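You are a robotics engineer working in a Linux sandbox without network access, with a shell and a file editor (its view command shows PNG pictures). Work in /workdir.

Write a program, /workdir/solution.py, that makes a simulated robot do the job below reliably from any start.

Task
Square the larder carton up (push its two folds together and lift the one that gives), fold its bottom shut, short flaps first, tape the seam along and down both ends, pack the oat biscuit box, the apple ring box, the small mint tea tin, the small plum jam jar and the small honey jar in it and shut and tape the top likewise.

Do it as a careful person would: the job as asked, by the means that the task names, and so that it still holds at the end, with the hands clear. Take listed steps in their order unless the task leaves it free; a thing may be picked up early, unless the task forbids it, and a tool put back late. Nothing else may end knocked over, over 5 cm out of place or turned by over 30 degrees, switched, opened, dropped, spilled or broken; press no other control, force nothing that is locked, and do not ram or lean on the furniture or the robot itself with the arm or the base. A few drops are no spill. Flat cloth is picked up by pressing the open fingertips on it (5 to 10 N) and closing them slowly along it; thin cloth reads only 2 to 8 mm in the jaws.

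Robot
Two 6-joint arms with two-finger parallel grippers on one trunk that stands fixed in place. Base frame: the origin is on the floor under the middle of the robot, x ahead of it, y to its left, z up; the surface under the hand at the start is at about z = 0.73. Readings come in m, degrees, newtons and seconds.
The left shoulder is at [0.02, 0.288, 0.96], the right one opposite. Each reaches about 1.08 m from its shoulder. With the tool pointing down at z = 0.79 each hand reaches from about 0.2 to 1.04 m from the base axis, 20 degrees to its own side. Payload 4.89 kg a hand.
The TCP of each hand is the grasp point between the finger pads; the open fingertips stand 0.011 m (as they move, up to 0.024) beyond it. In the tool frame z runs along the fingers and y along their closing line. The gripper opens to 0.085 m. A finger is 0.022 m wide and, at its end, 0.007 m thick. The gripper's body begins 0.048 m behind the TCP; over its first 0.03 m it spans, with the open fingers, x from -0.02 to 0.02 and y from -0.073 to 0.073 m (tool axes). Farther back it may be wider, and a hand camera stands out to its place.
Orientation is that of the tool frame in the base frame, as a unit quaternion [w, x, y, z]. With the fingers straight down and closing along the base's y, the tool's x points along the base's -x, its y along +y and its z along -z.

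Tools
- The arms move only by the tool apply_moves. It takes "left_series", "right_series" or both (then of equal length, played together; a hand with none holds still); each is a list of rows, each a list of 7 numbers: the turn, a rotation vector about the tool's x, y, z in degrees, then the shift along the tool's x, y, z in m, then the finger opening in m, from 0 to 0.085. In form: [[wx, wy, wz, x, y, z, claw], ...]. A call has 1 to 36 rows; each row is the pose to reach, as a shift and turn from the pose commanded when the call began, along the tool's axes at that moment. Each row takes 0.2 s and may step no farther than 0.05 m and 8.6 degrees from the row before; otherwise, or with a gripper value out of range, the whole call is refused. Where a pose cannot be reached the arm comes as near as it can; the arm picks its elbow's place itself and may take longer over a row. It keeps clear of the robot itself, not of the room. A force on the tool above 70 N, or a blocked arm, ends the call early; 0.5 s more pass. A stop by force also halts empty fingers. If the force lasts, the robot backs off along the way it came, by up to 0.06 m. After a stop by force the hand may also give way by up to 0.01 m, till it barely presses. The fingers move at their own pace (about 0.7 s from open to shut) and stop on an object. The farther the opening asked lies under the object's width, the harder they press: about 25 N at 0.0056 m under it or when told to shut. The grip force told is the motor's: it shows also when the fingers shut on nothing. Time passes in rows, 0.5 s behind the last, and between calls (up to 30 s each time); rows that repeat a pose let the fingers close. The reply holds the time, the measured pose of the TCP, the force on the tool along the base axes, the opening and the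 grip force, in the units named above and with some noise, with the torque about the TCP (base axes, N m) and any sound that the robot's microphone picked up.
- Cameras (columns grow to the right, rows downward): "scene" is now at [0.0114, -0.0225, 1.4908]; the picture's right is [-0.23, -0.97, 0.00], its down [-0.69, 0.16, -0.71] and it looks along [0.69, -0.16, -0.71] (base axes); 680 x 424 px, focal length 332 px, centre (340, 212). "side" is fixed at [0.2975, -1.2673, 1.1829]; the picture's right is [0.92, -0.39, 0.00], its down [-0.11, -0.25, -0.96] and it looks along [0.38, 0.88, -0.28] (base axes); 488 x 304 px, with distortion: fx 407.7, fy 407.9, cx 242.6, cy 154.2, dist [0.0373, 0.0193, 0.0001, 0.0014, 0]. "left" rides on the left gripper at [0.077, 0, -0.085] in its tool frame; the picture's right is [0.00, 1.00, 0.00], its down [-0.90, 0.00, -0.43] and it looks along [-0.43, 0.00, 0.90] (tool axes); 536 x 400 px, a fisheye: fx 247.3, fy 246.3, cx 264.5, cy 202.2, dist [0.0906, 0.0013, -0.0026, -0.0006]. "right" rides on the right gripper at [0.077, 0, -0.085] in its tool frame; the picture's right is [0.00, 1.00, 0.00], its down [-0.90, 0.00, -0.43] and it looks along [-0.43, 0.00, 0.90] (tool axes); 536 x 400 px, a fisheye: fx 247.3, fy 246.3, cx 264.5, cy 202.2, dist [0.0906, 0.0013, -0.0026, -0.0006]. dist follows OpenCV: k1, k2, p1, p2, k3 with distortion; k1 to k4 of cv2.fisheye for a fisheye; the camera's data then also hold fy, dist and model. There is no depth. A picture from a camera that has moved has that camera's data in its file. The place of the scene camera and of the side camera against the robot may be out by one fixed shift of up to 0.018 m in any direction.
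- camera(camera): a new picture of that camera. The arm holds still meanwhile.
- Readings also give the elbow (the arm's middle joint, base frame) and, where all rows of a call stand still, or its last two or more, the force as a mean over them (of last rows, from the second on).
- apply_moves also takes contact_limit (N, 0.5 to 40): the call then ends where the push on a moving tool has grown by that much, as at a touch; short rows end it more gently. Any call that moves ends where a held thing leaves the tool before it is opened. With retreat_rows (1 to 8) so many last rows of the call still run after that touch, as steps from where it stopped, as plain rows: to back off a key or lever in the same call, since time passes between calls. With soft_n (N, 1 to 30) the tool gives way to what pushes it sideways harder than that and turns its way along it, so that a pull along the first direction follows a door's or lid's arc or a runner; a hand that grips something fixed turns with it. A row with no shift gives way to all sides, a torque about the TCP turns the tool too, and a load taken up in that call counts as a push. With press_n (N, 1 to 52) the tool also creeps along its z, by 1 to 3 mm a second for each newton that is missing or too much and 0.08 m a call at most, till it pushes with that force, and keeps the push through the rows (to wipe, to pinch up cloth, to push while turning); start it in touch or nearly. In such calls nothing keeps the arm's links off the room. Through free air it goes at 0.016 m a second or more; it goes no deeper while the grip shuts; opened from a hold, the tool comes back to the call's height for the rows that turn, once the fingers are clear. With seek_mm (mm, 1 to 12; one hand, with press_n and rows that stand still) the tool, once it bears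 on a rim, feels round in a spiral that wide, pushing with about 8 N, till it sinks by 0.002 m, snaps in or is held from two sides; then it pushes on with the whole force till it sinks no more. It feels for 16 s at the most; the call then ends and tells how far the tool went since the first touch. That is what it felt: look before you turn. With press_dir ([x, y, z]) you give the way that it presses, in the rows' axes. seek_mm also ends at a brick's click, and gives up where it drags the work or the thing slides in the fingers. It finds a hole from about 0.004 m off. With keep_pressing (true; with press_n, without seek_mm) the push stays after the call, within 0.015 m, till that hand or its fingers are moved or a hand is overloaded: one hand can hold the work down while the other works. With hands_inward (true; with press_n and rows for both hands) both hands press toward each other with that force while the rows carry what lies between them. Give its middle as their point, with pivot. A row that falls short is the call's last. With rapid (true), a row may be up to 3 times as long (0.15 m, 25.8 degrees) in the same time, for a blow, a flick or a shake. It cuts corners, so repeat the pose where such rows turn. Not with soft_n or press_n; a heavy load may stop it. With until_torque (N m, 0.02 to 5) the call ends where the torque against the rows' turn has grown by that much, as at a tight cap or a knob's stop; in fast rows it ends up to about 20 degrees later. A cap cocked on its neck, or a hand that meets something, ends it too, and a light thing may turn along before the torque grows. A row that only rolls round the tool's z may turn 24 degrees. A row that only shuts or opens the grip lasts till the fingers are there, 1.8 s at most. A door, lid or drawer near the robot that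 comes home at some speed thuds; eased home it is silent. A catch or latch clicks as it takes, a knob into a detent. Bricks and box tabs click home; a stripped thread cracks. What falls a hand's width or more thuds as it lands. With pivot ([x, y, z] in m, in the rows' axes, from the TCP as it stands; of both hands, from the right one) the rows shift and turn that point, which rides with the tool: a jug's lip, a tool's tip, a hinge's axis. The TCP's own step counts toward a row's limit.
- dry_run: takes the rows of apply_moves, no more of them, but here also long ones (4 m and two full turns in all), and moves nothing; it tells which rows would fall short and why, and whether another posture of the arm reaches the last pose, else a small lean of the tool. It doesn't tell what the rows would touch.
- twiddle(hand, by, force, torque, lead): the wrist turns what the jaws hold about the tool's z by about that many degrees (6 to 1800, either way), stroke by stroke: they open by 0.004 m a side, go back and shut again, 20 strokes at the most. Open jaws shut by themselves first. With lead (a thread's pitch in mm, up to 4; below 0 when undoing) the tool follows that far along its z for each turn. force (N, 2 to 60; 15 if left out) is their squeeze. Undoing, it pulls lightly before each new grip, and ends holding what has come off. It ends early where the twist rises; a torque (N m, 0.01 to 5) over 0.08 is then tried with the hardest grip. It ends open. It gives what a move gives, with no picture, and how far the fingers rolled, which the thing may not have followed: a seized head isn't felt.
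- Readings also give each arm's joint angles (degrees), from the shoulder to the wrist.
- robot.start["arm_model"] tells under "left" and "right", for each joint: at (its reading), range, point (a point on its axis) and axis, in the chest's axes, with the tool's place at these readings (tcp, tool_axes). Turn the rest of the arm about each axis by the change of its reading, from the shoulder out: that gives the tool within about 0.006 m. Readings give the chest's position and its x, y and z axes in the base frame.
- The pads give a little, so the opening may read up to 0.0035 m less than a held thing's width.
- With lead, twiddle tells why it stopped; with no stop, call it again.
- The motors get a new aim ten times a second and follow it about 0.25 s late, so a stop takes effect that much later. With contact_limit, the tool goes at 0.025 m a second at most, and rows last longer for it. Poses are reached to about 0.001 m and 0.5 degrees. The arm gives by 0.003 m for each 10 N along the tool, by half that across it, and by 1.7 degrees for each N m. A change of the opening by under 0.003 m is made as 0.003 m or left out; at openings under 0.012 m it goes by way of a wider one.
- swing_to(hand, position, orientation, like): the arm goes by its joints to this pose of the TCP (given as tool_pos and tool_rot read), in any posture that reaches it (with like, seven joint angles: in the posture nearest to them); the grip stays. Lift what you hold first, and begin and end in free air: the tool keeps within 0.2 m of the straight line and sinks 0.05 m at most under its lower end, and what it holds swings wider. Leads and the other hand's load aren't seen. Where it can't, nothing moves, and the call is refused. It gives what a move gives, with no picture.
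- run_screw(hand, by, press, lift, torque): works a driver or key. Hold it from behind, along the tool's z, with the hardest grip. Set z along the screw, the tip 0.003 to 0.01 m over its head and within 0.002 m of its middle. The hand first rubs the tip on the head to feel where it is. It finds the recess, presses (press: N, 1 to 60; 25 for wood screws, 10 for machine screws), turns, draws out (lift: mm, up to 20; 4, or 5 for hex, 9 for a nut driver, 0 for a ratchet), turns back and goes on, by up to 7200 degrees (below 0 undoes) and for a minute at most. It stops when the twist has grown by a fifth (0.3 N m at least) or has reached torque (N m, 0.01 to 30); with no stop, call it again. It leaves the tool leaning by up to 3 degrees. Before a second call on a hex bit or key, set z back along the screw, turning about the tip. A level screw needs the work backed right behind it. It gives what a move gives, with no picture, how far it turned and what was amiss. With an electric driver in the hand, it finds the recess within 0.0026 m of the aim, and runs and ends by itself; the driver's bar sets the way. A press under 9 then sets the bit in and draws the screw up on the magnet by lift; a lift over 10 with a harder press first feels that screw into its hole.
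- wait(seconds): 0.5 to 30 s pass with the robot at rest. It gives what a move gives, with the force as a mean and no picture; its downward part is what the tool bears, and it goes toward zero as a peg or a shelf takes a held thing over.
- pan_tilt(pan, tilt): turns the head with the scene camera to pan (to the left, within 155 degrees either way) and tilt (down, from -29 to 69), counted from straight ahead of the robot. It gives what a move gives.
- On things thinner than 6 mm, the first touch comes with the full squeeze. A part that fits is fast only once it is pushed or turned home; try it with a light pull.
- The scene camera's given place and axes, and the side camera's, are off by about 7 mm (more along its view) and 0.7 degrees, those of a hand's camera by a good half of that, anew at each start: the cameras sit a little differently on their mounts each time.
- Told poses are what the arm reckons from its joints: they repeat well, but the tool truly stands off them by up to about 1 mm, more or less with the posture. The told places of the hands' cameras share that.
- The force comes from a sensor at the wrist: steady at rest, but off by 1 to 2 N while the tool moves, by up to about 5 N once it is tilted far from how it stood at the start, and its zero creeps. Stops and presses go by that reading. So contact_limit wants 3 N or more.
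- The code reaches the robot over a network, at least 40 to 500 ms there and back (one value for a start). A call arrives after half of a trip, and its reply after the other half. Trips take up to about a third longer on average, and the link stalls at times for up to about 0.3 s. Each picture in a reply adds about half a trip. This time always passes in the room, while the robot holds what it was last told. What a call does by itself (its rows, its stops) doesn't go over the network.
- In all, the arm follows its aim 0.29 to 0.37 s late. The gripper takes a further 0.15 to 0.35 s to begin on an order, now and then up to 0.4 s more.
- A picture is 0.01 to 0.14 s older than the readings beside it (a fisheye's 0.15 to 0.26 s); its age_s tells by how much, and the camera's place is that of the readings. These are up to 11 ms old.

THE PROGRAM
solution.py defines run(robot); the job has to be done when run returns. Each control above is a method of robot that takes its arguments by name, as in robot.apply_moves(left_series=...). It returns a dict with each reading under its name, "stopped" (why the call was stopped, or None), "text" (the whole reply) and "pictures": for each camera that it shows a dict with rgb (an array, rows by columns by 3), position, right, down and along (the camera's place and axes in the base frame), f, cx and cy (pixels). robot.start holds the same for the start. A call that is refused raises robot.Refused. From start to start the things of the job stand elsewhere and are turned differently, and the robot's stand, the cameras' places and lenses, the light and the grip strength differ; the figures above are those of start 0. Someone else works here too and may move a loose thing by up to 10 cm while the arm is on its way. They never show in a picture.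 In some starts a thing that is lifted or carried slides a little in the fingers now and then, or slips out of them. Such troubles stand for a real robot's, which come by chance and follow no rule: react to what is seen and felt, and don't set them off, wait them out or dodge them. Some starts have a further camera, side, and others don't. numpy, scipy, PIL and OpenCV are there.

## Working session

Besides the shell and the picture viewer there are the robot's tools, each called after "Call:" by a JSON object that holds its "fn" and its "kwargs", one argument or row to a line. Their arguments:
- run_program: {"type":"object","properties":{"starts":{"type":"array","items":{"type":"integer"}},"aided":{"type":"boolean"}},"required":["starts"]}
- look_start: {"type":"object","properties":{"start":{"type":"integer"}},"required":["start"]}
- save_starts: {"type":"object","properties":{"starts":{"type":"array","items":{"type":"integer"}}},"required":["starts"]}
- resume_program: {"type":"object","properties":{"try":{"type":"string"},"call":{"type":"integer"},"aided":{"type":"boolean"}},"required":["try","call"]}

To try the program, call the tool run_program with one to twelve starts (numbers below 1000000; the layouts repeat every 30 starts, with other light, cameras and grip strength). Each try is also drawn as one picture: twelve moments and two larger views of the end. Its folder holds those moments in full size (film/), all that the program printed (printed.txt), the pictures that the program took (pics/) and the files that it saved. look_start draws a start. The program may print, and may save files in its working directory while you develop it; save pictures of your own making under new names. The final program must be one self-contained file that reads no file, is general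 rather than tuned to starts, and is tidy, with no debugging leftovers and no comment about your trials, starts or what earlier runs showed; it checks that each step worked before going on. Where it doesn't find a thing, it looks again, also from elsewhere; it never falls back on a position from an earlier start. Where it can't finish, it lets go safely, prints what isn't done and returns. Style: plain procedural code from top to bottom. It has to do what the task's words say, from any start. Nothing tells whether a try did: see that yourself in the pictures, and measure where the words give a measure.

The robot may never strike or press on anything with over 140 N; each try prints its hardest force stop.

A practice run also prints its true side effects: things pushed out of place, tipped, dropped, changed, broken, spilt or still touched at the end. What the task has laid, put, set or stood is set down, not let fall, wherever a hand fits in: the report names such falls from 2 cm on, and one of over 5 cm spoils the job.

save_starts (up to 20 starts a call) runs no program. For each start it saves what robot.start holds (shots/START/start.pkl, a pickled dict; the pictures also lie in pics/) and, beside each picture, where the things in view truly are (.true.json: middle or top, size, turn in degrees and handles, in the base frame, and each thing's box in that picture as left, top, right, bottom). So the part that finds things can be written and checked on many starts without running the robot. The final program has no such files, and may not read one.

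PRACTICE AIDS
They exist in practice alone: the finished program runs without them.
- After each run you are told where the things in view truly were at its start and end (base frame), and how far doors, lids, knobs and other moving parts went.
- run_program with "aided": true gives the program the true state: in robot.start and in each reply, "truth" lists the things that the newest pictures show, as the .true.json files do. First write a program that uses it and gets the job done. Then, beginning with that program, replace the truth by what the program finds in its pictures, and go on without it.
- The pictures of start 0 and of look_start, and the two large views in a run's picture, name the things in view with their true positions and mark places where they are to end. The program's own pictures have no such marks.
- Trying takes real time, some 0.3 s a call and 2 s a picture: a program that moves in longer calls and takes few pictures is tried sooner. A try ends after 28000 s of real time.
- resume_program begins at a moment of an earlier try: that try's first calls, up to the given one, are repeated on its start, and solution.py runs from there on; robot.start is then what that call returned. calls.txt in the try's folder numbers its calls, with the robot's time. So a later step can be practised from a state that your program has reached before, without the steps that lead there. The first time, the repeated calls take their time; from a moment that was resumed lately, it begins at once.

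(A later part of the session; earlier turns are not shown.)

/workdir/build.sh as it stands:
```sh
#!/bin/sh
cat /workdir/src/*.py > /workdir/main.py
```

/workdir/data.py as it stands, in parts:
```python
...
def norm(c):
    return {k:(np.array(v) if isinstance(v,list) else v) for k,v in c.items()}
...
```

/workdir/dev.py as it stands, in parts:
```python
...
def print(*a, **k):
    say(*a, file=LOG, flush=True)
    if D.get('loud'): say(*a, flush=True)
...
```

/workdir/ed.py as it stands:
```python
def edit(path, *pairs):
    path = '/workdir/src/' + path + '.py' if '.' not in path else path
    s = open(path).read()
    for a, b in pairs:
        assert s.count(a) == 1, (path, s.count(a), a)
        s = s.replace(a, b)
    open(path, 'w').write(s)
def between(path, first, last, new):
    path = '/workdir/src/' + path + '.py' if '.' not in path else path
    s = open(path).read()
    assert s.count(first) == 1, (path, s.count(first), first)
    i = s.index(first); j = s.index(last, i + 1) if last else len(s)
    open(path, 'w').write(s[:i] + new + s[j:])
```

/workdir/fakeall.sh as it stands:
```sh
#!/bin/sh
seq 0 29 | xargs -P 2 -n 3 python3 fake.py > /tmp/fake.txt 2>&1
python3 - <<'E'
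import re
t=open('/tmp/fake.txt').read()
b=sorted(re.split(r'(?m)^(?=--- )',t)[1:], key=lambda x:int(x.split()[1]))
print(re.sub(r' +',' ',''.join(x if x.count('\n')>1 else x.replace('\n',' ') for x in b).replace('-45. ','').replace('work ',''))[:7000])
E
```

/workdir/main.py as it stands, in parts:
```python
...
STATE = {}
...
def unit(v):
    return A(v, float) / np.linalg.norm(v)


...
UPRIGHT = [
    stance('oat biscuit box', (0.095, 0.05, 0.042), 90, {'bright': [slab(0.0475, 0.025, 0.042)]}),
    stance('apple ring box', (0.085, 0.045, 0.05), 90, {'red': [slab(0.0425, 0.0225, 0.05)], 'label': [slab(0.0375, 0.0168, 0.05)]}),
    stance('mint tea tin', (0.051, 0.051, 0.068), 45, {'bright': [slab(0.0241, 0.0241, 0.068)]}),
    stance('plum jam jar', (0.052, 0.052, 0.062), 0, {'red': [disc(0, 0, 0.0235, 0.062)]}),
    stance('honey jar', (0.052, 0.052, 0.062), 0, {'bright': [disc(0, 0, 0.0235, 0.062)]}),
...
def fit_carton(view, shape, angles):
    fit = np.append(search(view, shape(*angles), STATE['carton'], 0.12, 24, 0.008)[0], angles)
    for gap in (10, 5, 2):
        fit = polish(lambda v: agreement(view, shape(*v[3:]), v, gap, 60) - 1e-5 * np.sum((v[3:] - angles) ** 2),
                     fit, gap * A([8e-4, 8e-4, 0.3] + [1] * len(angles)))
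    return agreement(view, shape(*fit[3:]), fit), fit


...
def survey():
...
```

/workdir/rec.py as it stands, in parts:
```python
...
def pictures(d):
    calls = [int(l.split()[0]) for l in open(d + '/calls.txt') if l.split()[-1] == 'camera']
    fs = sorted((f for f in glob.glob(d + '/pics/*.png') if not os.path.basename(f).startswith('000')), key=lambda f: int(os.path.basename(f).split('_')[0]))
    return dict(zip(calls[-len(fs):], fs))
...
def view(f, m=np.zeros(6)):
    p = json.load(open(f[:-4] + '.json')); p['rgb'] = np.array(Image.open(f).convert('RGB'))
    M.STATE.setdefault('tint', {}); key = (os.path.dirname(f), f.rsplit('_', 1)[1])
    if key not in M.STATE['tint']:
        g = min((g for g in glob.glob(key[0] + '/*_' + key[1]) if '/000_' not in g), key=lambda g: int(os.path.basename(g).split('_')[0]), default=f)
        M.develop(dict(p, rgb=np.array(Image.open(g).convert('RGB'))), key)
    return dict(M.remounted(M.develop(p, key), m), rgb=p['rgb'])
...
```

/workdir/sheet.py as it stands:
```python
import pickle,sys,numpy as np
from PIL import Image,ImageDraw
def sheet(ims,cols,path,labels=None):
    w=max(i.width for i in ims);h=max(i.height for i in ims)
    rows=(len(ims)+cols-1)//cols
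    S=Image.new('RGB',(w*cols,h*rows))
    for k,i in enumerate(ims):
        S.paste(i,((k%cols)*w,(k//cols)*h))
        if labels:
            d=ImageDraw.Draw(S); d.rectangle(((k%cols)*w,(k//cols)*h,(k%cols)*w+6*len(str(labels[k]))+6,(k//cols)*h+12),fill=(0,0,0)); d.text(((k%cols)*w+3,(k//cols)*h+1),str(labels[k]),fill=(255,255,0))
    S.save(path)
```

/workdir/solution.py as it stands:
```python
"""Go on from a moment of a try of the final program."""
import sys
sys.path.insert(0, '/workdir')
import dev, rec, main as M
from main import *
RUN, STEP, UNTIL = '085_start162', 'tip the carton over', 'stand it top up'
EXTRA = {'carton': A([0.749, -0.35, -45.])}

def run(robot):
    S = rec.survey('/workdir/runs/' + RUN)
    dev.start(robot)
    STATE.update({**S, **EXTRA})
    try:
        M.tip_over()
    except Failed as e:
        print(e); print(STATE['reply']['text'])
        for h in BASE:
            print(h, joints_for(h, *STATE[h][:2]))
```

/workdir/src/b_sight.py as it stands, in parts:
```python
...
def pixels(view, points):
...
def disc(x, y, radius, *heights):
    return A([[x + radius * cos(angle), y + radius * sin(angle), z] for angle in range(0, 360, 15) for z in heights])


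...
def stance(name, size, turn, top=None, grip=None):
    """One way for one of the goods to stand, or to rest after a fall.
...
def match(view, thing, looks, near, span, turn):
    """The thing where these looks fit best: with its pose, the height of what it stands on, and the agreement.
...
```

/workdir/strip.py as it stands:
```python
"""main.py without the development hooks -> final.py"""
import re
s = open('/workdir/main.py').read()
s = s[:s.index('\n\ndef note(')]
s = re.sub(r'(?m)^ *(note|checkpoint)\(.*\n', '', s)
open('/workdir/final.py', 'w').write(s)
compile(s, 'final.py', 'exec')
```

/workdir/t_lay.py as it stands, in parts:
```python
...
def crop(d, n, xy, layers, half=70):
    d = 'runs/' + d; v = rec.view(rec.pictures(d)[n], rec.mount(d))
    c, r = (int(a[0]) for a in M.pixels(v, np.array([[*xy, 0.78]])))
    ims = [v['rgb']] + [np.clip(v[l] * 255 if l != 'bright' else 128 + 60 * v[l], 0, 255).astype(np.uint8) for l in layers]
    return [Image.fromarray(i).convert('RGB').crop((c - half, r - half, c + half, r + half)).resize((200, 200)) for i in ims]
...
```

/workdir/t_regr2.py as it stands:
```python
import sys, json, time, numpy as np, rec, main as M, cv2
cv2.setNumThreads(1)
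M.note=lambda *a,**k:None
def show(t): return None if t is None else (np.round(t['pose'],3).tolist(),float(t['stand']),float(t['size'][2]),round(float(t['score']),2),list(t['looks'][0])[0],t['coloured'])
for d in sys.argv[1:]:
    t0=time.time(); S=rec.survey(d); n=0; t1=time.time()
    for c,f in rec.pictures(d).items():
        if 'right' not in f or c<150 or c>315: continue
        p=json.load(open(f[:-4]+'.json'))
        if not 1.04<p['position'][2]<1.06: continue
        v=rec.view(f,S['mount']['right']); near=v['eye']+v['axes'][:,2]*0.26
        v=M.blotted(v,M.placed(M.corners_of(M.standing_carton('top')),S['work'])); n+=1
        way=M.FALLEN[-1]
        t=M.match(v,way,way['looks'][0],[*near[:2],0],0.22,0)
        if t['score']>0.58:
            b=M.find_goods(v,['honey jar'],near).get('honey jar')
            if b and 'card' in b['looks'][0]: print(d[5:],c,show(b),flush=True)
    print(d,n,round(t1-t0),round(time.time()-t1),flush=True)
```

```bash
cd /workdir; cat > t168c.py <<'E'
import sys, json, time, numpy as np, rec, main as M, cv2
from PIL import Image
from sheet import sheet
M.note=lambda *a,**k:None
np.set_printoptions(precision=1,suppress=True)
d='runs/064_start102'; S=rec.survey(d); ims=[];lab=[]
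true=np.array([0.639,-0.160,0])
for c,f in rec.pictures(d).items():
    if 'right' not in f or c<225 or c>300: continue
    v=rec.view(f,S['mount']['right'])
    to=np.array([*true[:2],0.77])-v['eye']; ang=np.degrees(np.arccos(-to[2]/np.linalg.norm(to)))
    if np.dot(M.unit(to),v['axes'][:,2])<0.8: continue
    out=[]
    for way in (M.UPRIGHT[-1],M.FALLEN[-1]):
        for looks in way['looks'][:2 if way is M.UPRIGHT[-1] else 1]:
            t=M.match(v,dict(way,stand=0),looks,true,0.028,0); out.append(f"{list(looks)[0]} {(t['pose']-true)[:2]*1000} {t['score']:.2f}")
    print(c,round(ang),round(np.linalg.norm(to),2),' | '.join(out))
    x,y=[int(a[0]) for a in M.pixels(v,np.array([[*true[:2],0.77]]))]
    ims.append(Image.fromarray(v['rgb']).crop((x-60,y-60,x+60,y+60)).resize((160,160))); lab.append(c)
sheet(ims,8,'/tmp/v.png',lab)
E
OMP_NUM_THREADS=1 python t168c.py
```

```text
232 27 0.45 bright [1.9 1. ] 0.88 | goods [2.1 0.7] 0.66 | card [2.6 0.1] 0.11
234 35 0.34 bright [-0.   1.6] 0.88 | goods [0.8 1.6] 0.89 | card [-0.3  1.4] 0.69
241 46 0.4 bright [2.4 3.8] 0.88 | goods [3.1 3. ] 0.91 | card [1.2 4.4] 0.51
245 50 0.44 bright [-1.2  7. ] 0.40 | goods [-0.8  4.3] 0.65 | card [-4.5 31. ] 0.53
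247 11 0.28 bright [ 0.2 -0.4] 0.85 | goods [ 0.2 -0.6] 1.00 | card [-2.1  1.9] 0.94
249 27 0.31 bright [1.3 0.7] 0.84 | goods [1.2 0.1] 0.97 | card [7.  2.4] 0.60
258 27 0.45 bright [2.1 0.9] 0.89 | goods [1.9 0.7] 0.67 | card [ 2.5 -0.2] 0.11
260 35 0.34 bright [0.3 1.9] 0.86 | goods [0.6 1.6] 0.88 | card [-0.4  1.7] 0.65
266 46 0.4 bright [2.8 3.3] 0.90 | goods [2.8 3.1] 0.94 | card [0.4 3.7] 0.56
270 50 0.43 bright [-1.4  7.6] 0.35 | goods [-0.9  3.9] 0.66 | card [-4.6 31.4] 0.55
272 11 0.28 bright [ 0.3 -0.3] 0.85 | goods [ 0.1 -0.5] 1.00 | card [-2.1  1.5] 0.94
274 27 0.31 bright [1.4 0.8] 0.82 | goods [1.6 0.4] 0.97 | card [9.4 2.8] 0.55
282 27 0.45 bright [2.  0.7] 0.88 | goods [2.  0.3] 0.67 | card [ 2.6 -0.2] 0.10
284 35 0.34 bright [0.2 1.7] 0.87 | goods [0.7 1.7] 0.88 | card [-0.3  1.3] 0.67
290 46 0.4 bright [2.4 3.6] 0.87 | goods [2.6 3. ] 0.93 | card [-0.1  3.7] 0.56
294 50 0.43 bright [-1.4  7.3] 0.33 | goods [-0.8  3.7] 0.64 | card [-5.  28.4] 0.67
296 11 0.28 bright [ 0.2 -0.2] 0.86 | goods [ 0.  -0.4] 0.99 | card [-2.1  1.6] 0.94
298 27 0.31 bright [1.1 1. ] 0.83 | goods [1.4 0.5] 0.97 | card [-0.8  2.8] 0.51
```

View /tmp/v.png

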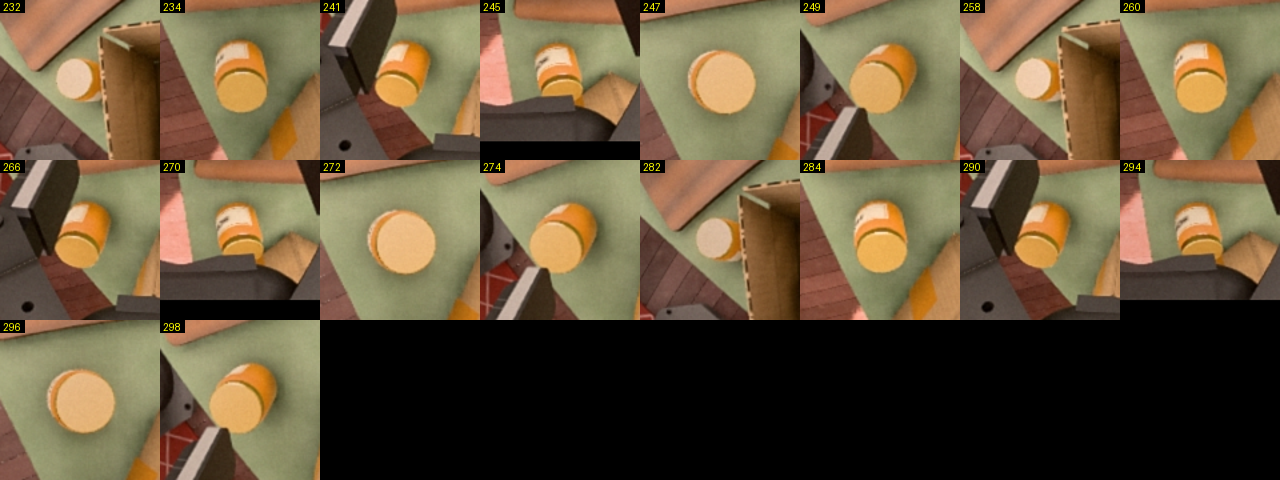

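```bash
cd /workdir; python - <<'E'
from ed import edit
edit('b_sight',
("""    dict(stance('honey jar', (0.052, 0.052, 0.062), 0, {'card': [disc(0, 0, 0.026, 0.062)]}), stand=0),
""","""    dict(UPRIGHT[-1], looks=[{'card': [disc(0, 0, 0.026, 0.062)]}], stand=0),
"""))
E
./build.sh; export OMP_NUM_THREADS=1 OPENBLAS_NUM_THREADS=1
(timeout 400 python t_regr2.py runs/085_start168 > /tmp/a.txt & timeout 400 python t_regr2.py runs/064_start102 runs/081_start153 > /tmp/b.txt; wait); cat /tmp/a.txt /tmp/b.txt | cut -c1-200; cat runs/085_start163/printed.txt
```

```text
085_start168 298 ([0.799, 0.21, -0.0], 0.0, 0.062, 0.83, 'card', False)
085_start168 301 ([0.798, 0.211, -0.0], 0.0, 0.062, 0.84, 'card', False)
085_start168 310 ([0.798, 0.212, 0.0], 0.0, 0.062, 0.77, 'card', False)
085_start168 312 ([0.799, 0.212, 0.0], 0.0, 0.062, 0.74, 'card', False)
runs/085_start168 14 9 25
064_start102 263 ([0.642, -0.143, 0.0], 0.0, 0.062, 0.59, 'card', True)
runs/064_start102 34 9 44
081_start153 266 ([0.78, 0.039, 0.0], 0.0, 0.062, 0.61, 'card', False)
runs/081_start153 9 8 5
fold the bottom shut: long flap half shut: the push is -0 N
fold the bottom shut: edge of a long flap: the push is 10 N
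fold the bottom shut: edge of a long flap: the push is 10 N
tape the bottom: the right hand cannot reach
The carton is packed and taped shut.
```

```bash
cd /workdir; cat > t163.py <<'E'
import rec, main as M, numpy as np
from main import *
from PIL import Image
from sheet import sheet
np.set_printoptions(precision=3,suppress=True)
M.note=lambda *a,**k:None
d='runs/085_start163'
S=rec.survey(d); P=rec.pictures(d); print(S['work'])
cs=[c for c in P if 50<c<215]; print(cs)
STATE['carton']=S['work']
states = (0, 0, 0, 0, 0), (0, 66, 66, 0, 0), (0, 80, 80, 40, 0), (0, 86, 86, 46, 46)
for c in cs[:9]:
    v=rec.view(P[c],S['mount']['right'])
    sc,fit=max((fit_carton(v,partial(standing_carton,'bottom'),a) for a in states),key=lambda f:f[0]); print(c,round(float(sc),2),fit)
sheet([Image.open(P[c]).convert('RGB').resize((335,250)) for c in cs[:16]],4,'/tmp/v.png',cs[:16])
E
OMP_NUM_THREADS=1 python t163.py
```

```text
[  0.74  -0.23 -45.  ]
[55, 57, 68, 88, 101, 114, 124, 126, 132, 134, 141, 143, 171, 184, 190, 192, 199, 201]
55 0.63 [  0.746  -0.265 -45.255   8.282   0.204  -1.885   1.719  -2.273]
57 0.63 [  0.747  -0.263 -45.209   8.261  -0.332  -1.536   3.483  -4.04 ]
68 0.81 [  0.746  -0.264 -45.586   1.762  67.967  72.56    2.401  -2.606]
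88 0.9 [  0.784  -0.233 -61.771   0.999  86.311  75.809  47.716  14.122]
101 0.83 [  0.78   -0.234 -61.721   0.733  84.391  76.743  48.876  14.319]
114 0.85 [  0.779  -0.234 -61.652   0.761  82.768  72.881  49.267  14.211]
124 0.97 [  0.777  -0.236 -61.687   0.197  90.894  93.082  47.902  48.928]
126 0.97 [  0.777  -0.236 -61.678   0.376  90.352  92.759  47.262  49.482]
132 0.71 [  0.779  -0.238 -62.017   0.302  85.598  74.76   54.763  83.221]
```

View /tmp/v.png

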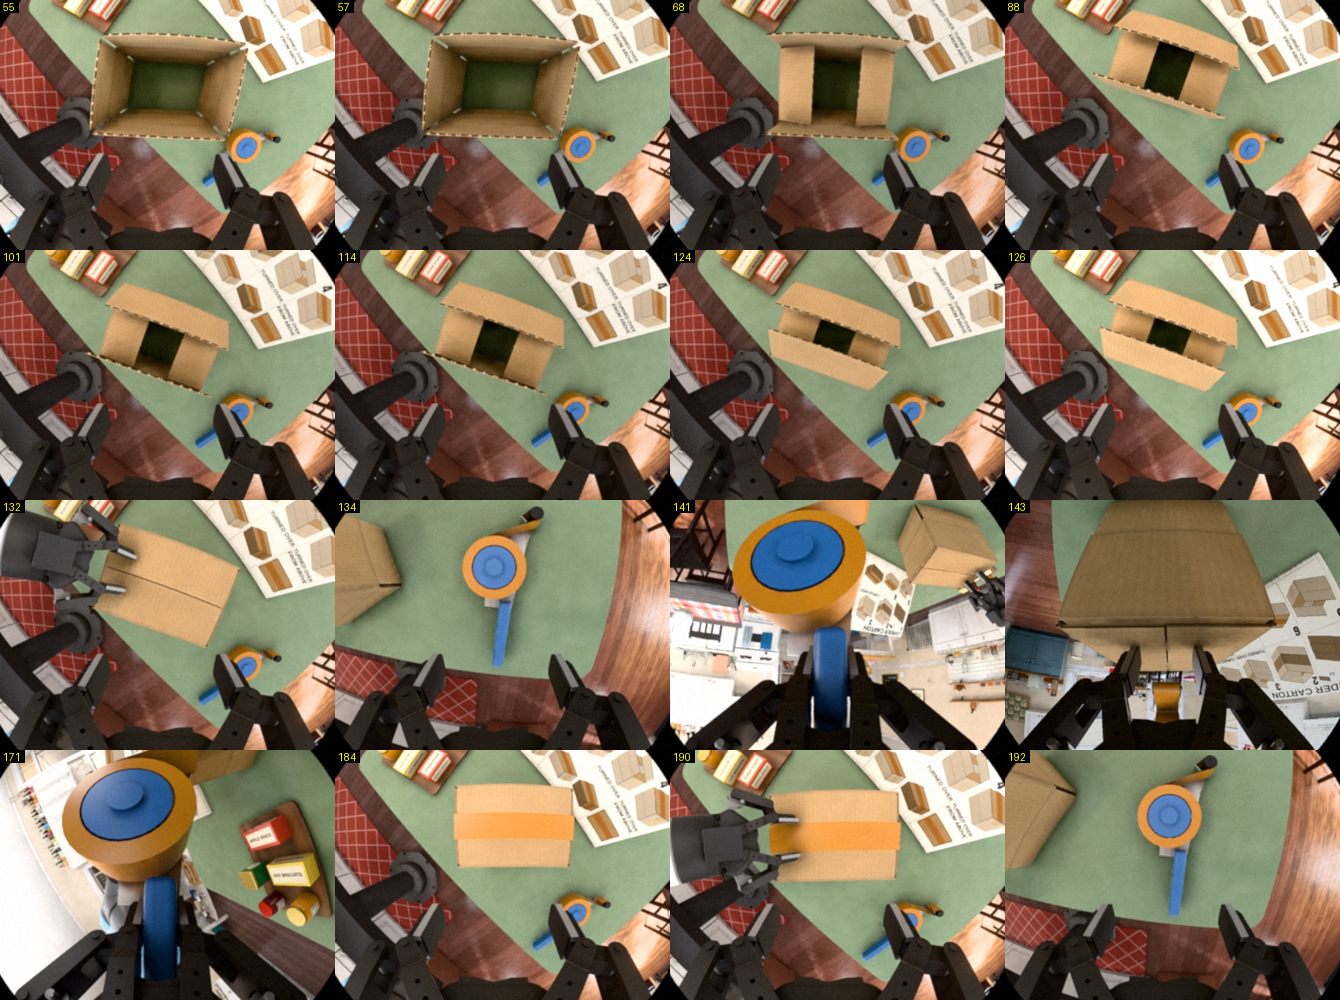

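```bash
cd /workdir; python - <<'E'
from ed import edit
edit('d_carton',("if start < 15 else 0","if start < 9 else 0"))
E
./build.sh; export OMP_NUM_THREADS=1 OPENBLAS_NUM_THREADS=1; sh fakeall.sh | cut -c1-300 | head -60; grep -ciE 'cannot|!!|error' /tmp/fake.txt; python strip.py && cp final.py solution.py && python -m pyflakes solution.py 2>&1 | head; rm -rf src_088; cp -r src src_088
```

```text
--- 0 [ 0.73 -0.27 ] t=1171 cpu=15 6 --- 1 [ 0.82 -0.21 ] t=1251 cpu=18 8 --- 2 [ 0.78 -0.18 ] t=1113 cpu=12 5 --- 3 [ 0.84 -0.17 -46. ] t=1360 cpu=18 10 --- 4 [ 0.64 -0.19 ] t=1175 cpu=15 6 --- 5 [ 0.78 -0.28 ] t=1257 cpu=17 8 --- 6 [ 0.74 -0.17 ] t=1331 cpu=20 10 --- 7 [ 0.87 -0.33 -49. ] t=1125 c
 square the carton up left knuckle plum 4 touch_down:690
 square the carton up left fore mint 2 square_up:735
--- 8 [ 0.77 -0.23 ] t=1259 cpu=17 8 --- 9 [ 0.72 -0.19 ] t=1256 cpu=18 8 --- 10 [ 0.77 -0.27 ] t=1269 cpu=16 8 --- 11 [ 0.74 -0.25 ] t=1131 cpu=14 5 --- 12 [ 0.74 -0.35 ] t=1129 cpu=13 5
 tip the carton over right upper arm 25 tip_over:819T
--- 13 [ 0.76 -0.19 ] t=1113 cpu=12 5 --- 14 [ 0.77 -0.31 ] t=1170 cpu=13 6 --- 15 [ 0.78 -0.25 ] t=1125 cpu=13 5 --- 16 [ 0.75 -0.22 ] t=1168 cpu=14 6
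 square the carton up left knuckle plum 8 square_up:738
--- 17 [ 0.84 -0.24 -46. ] t=1250 cpu=17 8
 square the carton up left knuckle plum 6 square_up:738
--- 18 [ 0.75 -0.27 ] t=1126 cpu=12 5 --- 19 [ 0.74 -0.27 ] t=1218 cpu=14 7 --- 20 [ 0.8 -0.28 ] t=1337 cpu=17 9
 square the carton up right joint gun 4 touch_down:690
--- 21 [ 0.84 -0.17 -46. ] t=1367 cpu=20 10 --- 22 [ 0.84 -0.24 -46. ] t=1213 cpu=15 7 --- 23 [ 0.78 -0.14 ] t=1237 cpu=16 8
 square the carton up left knuckle plum 3 square_up:735
 square the carton up left knuckle honey 4 square_up:738
--- 24 [ 0.78 -0.3 ] t=1126 cpu=13 5 --- 25 [ 0.68 -0.26 ] t=1162 cpu=14 6 --- 26 [ 0.89 -0.3 -50. ] t=1286 cpu=17 8 min:l(0, 40, 0, 0.02, 0) --- 27 [ 0.78 -0.21 ] t=1202 cpu=15 7 --- 28 [ 0.73 -0.25 ] t=1114 cpu=13 5
 square the carton up right knuckle gun 5 touch_down:690
--- 29 [ 0.79 -0.18 ] t=1182 cpu=13 6 
0
python3.13: No module named pyflakes
```

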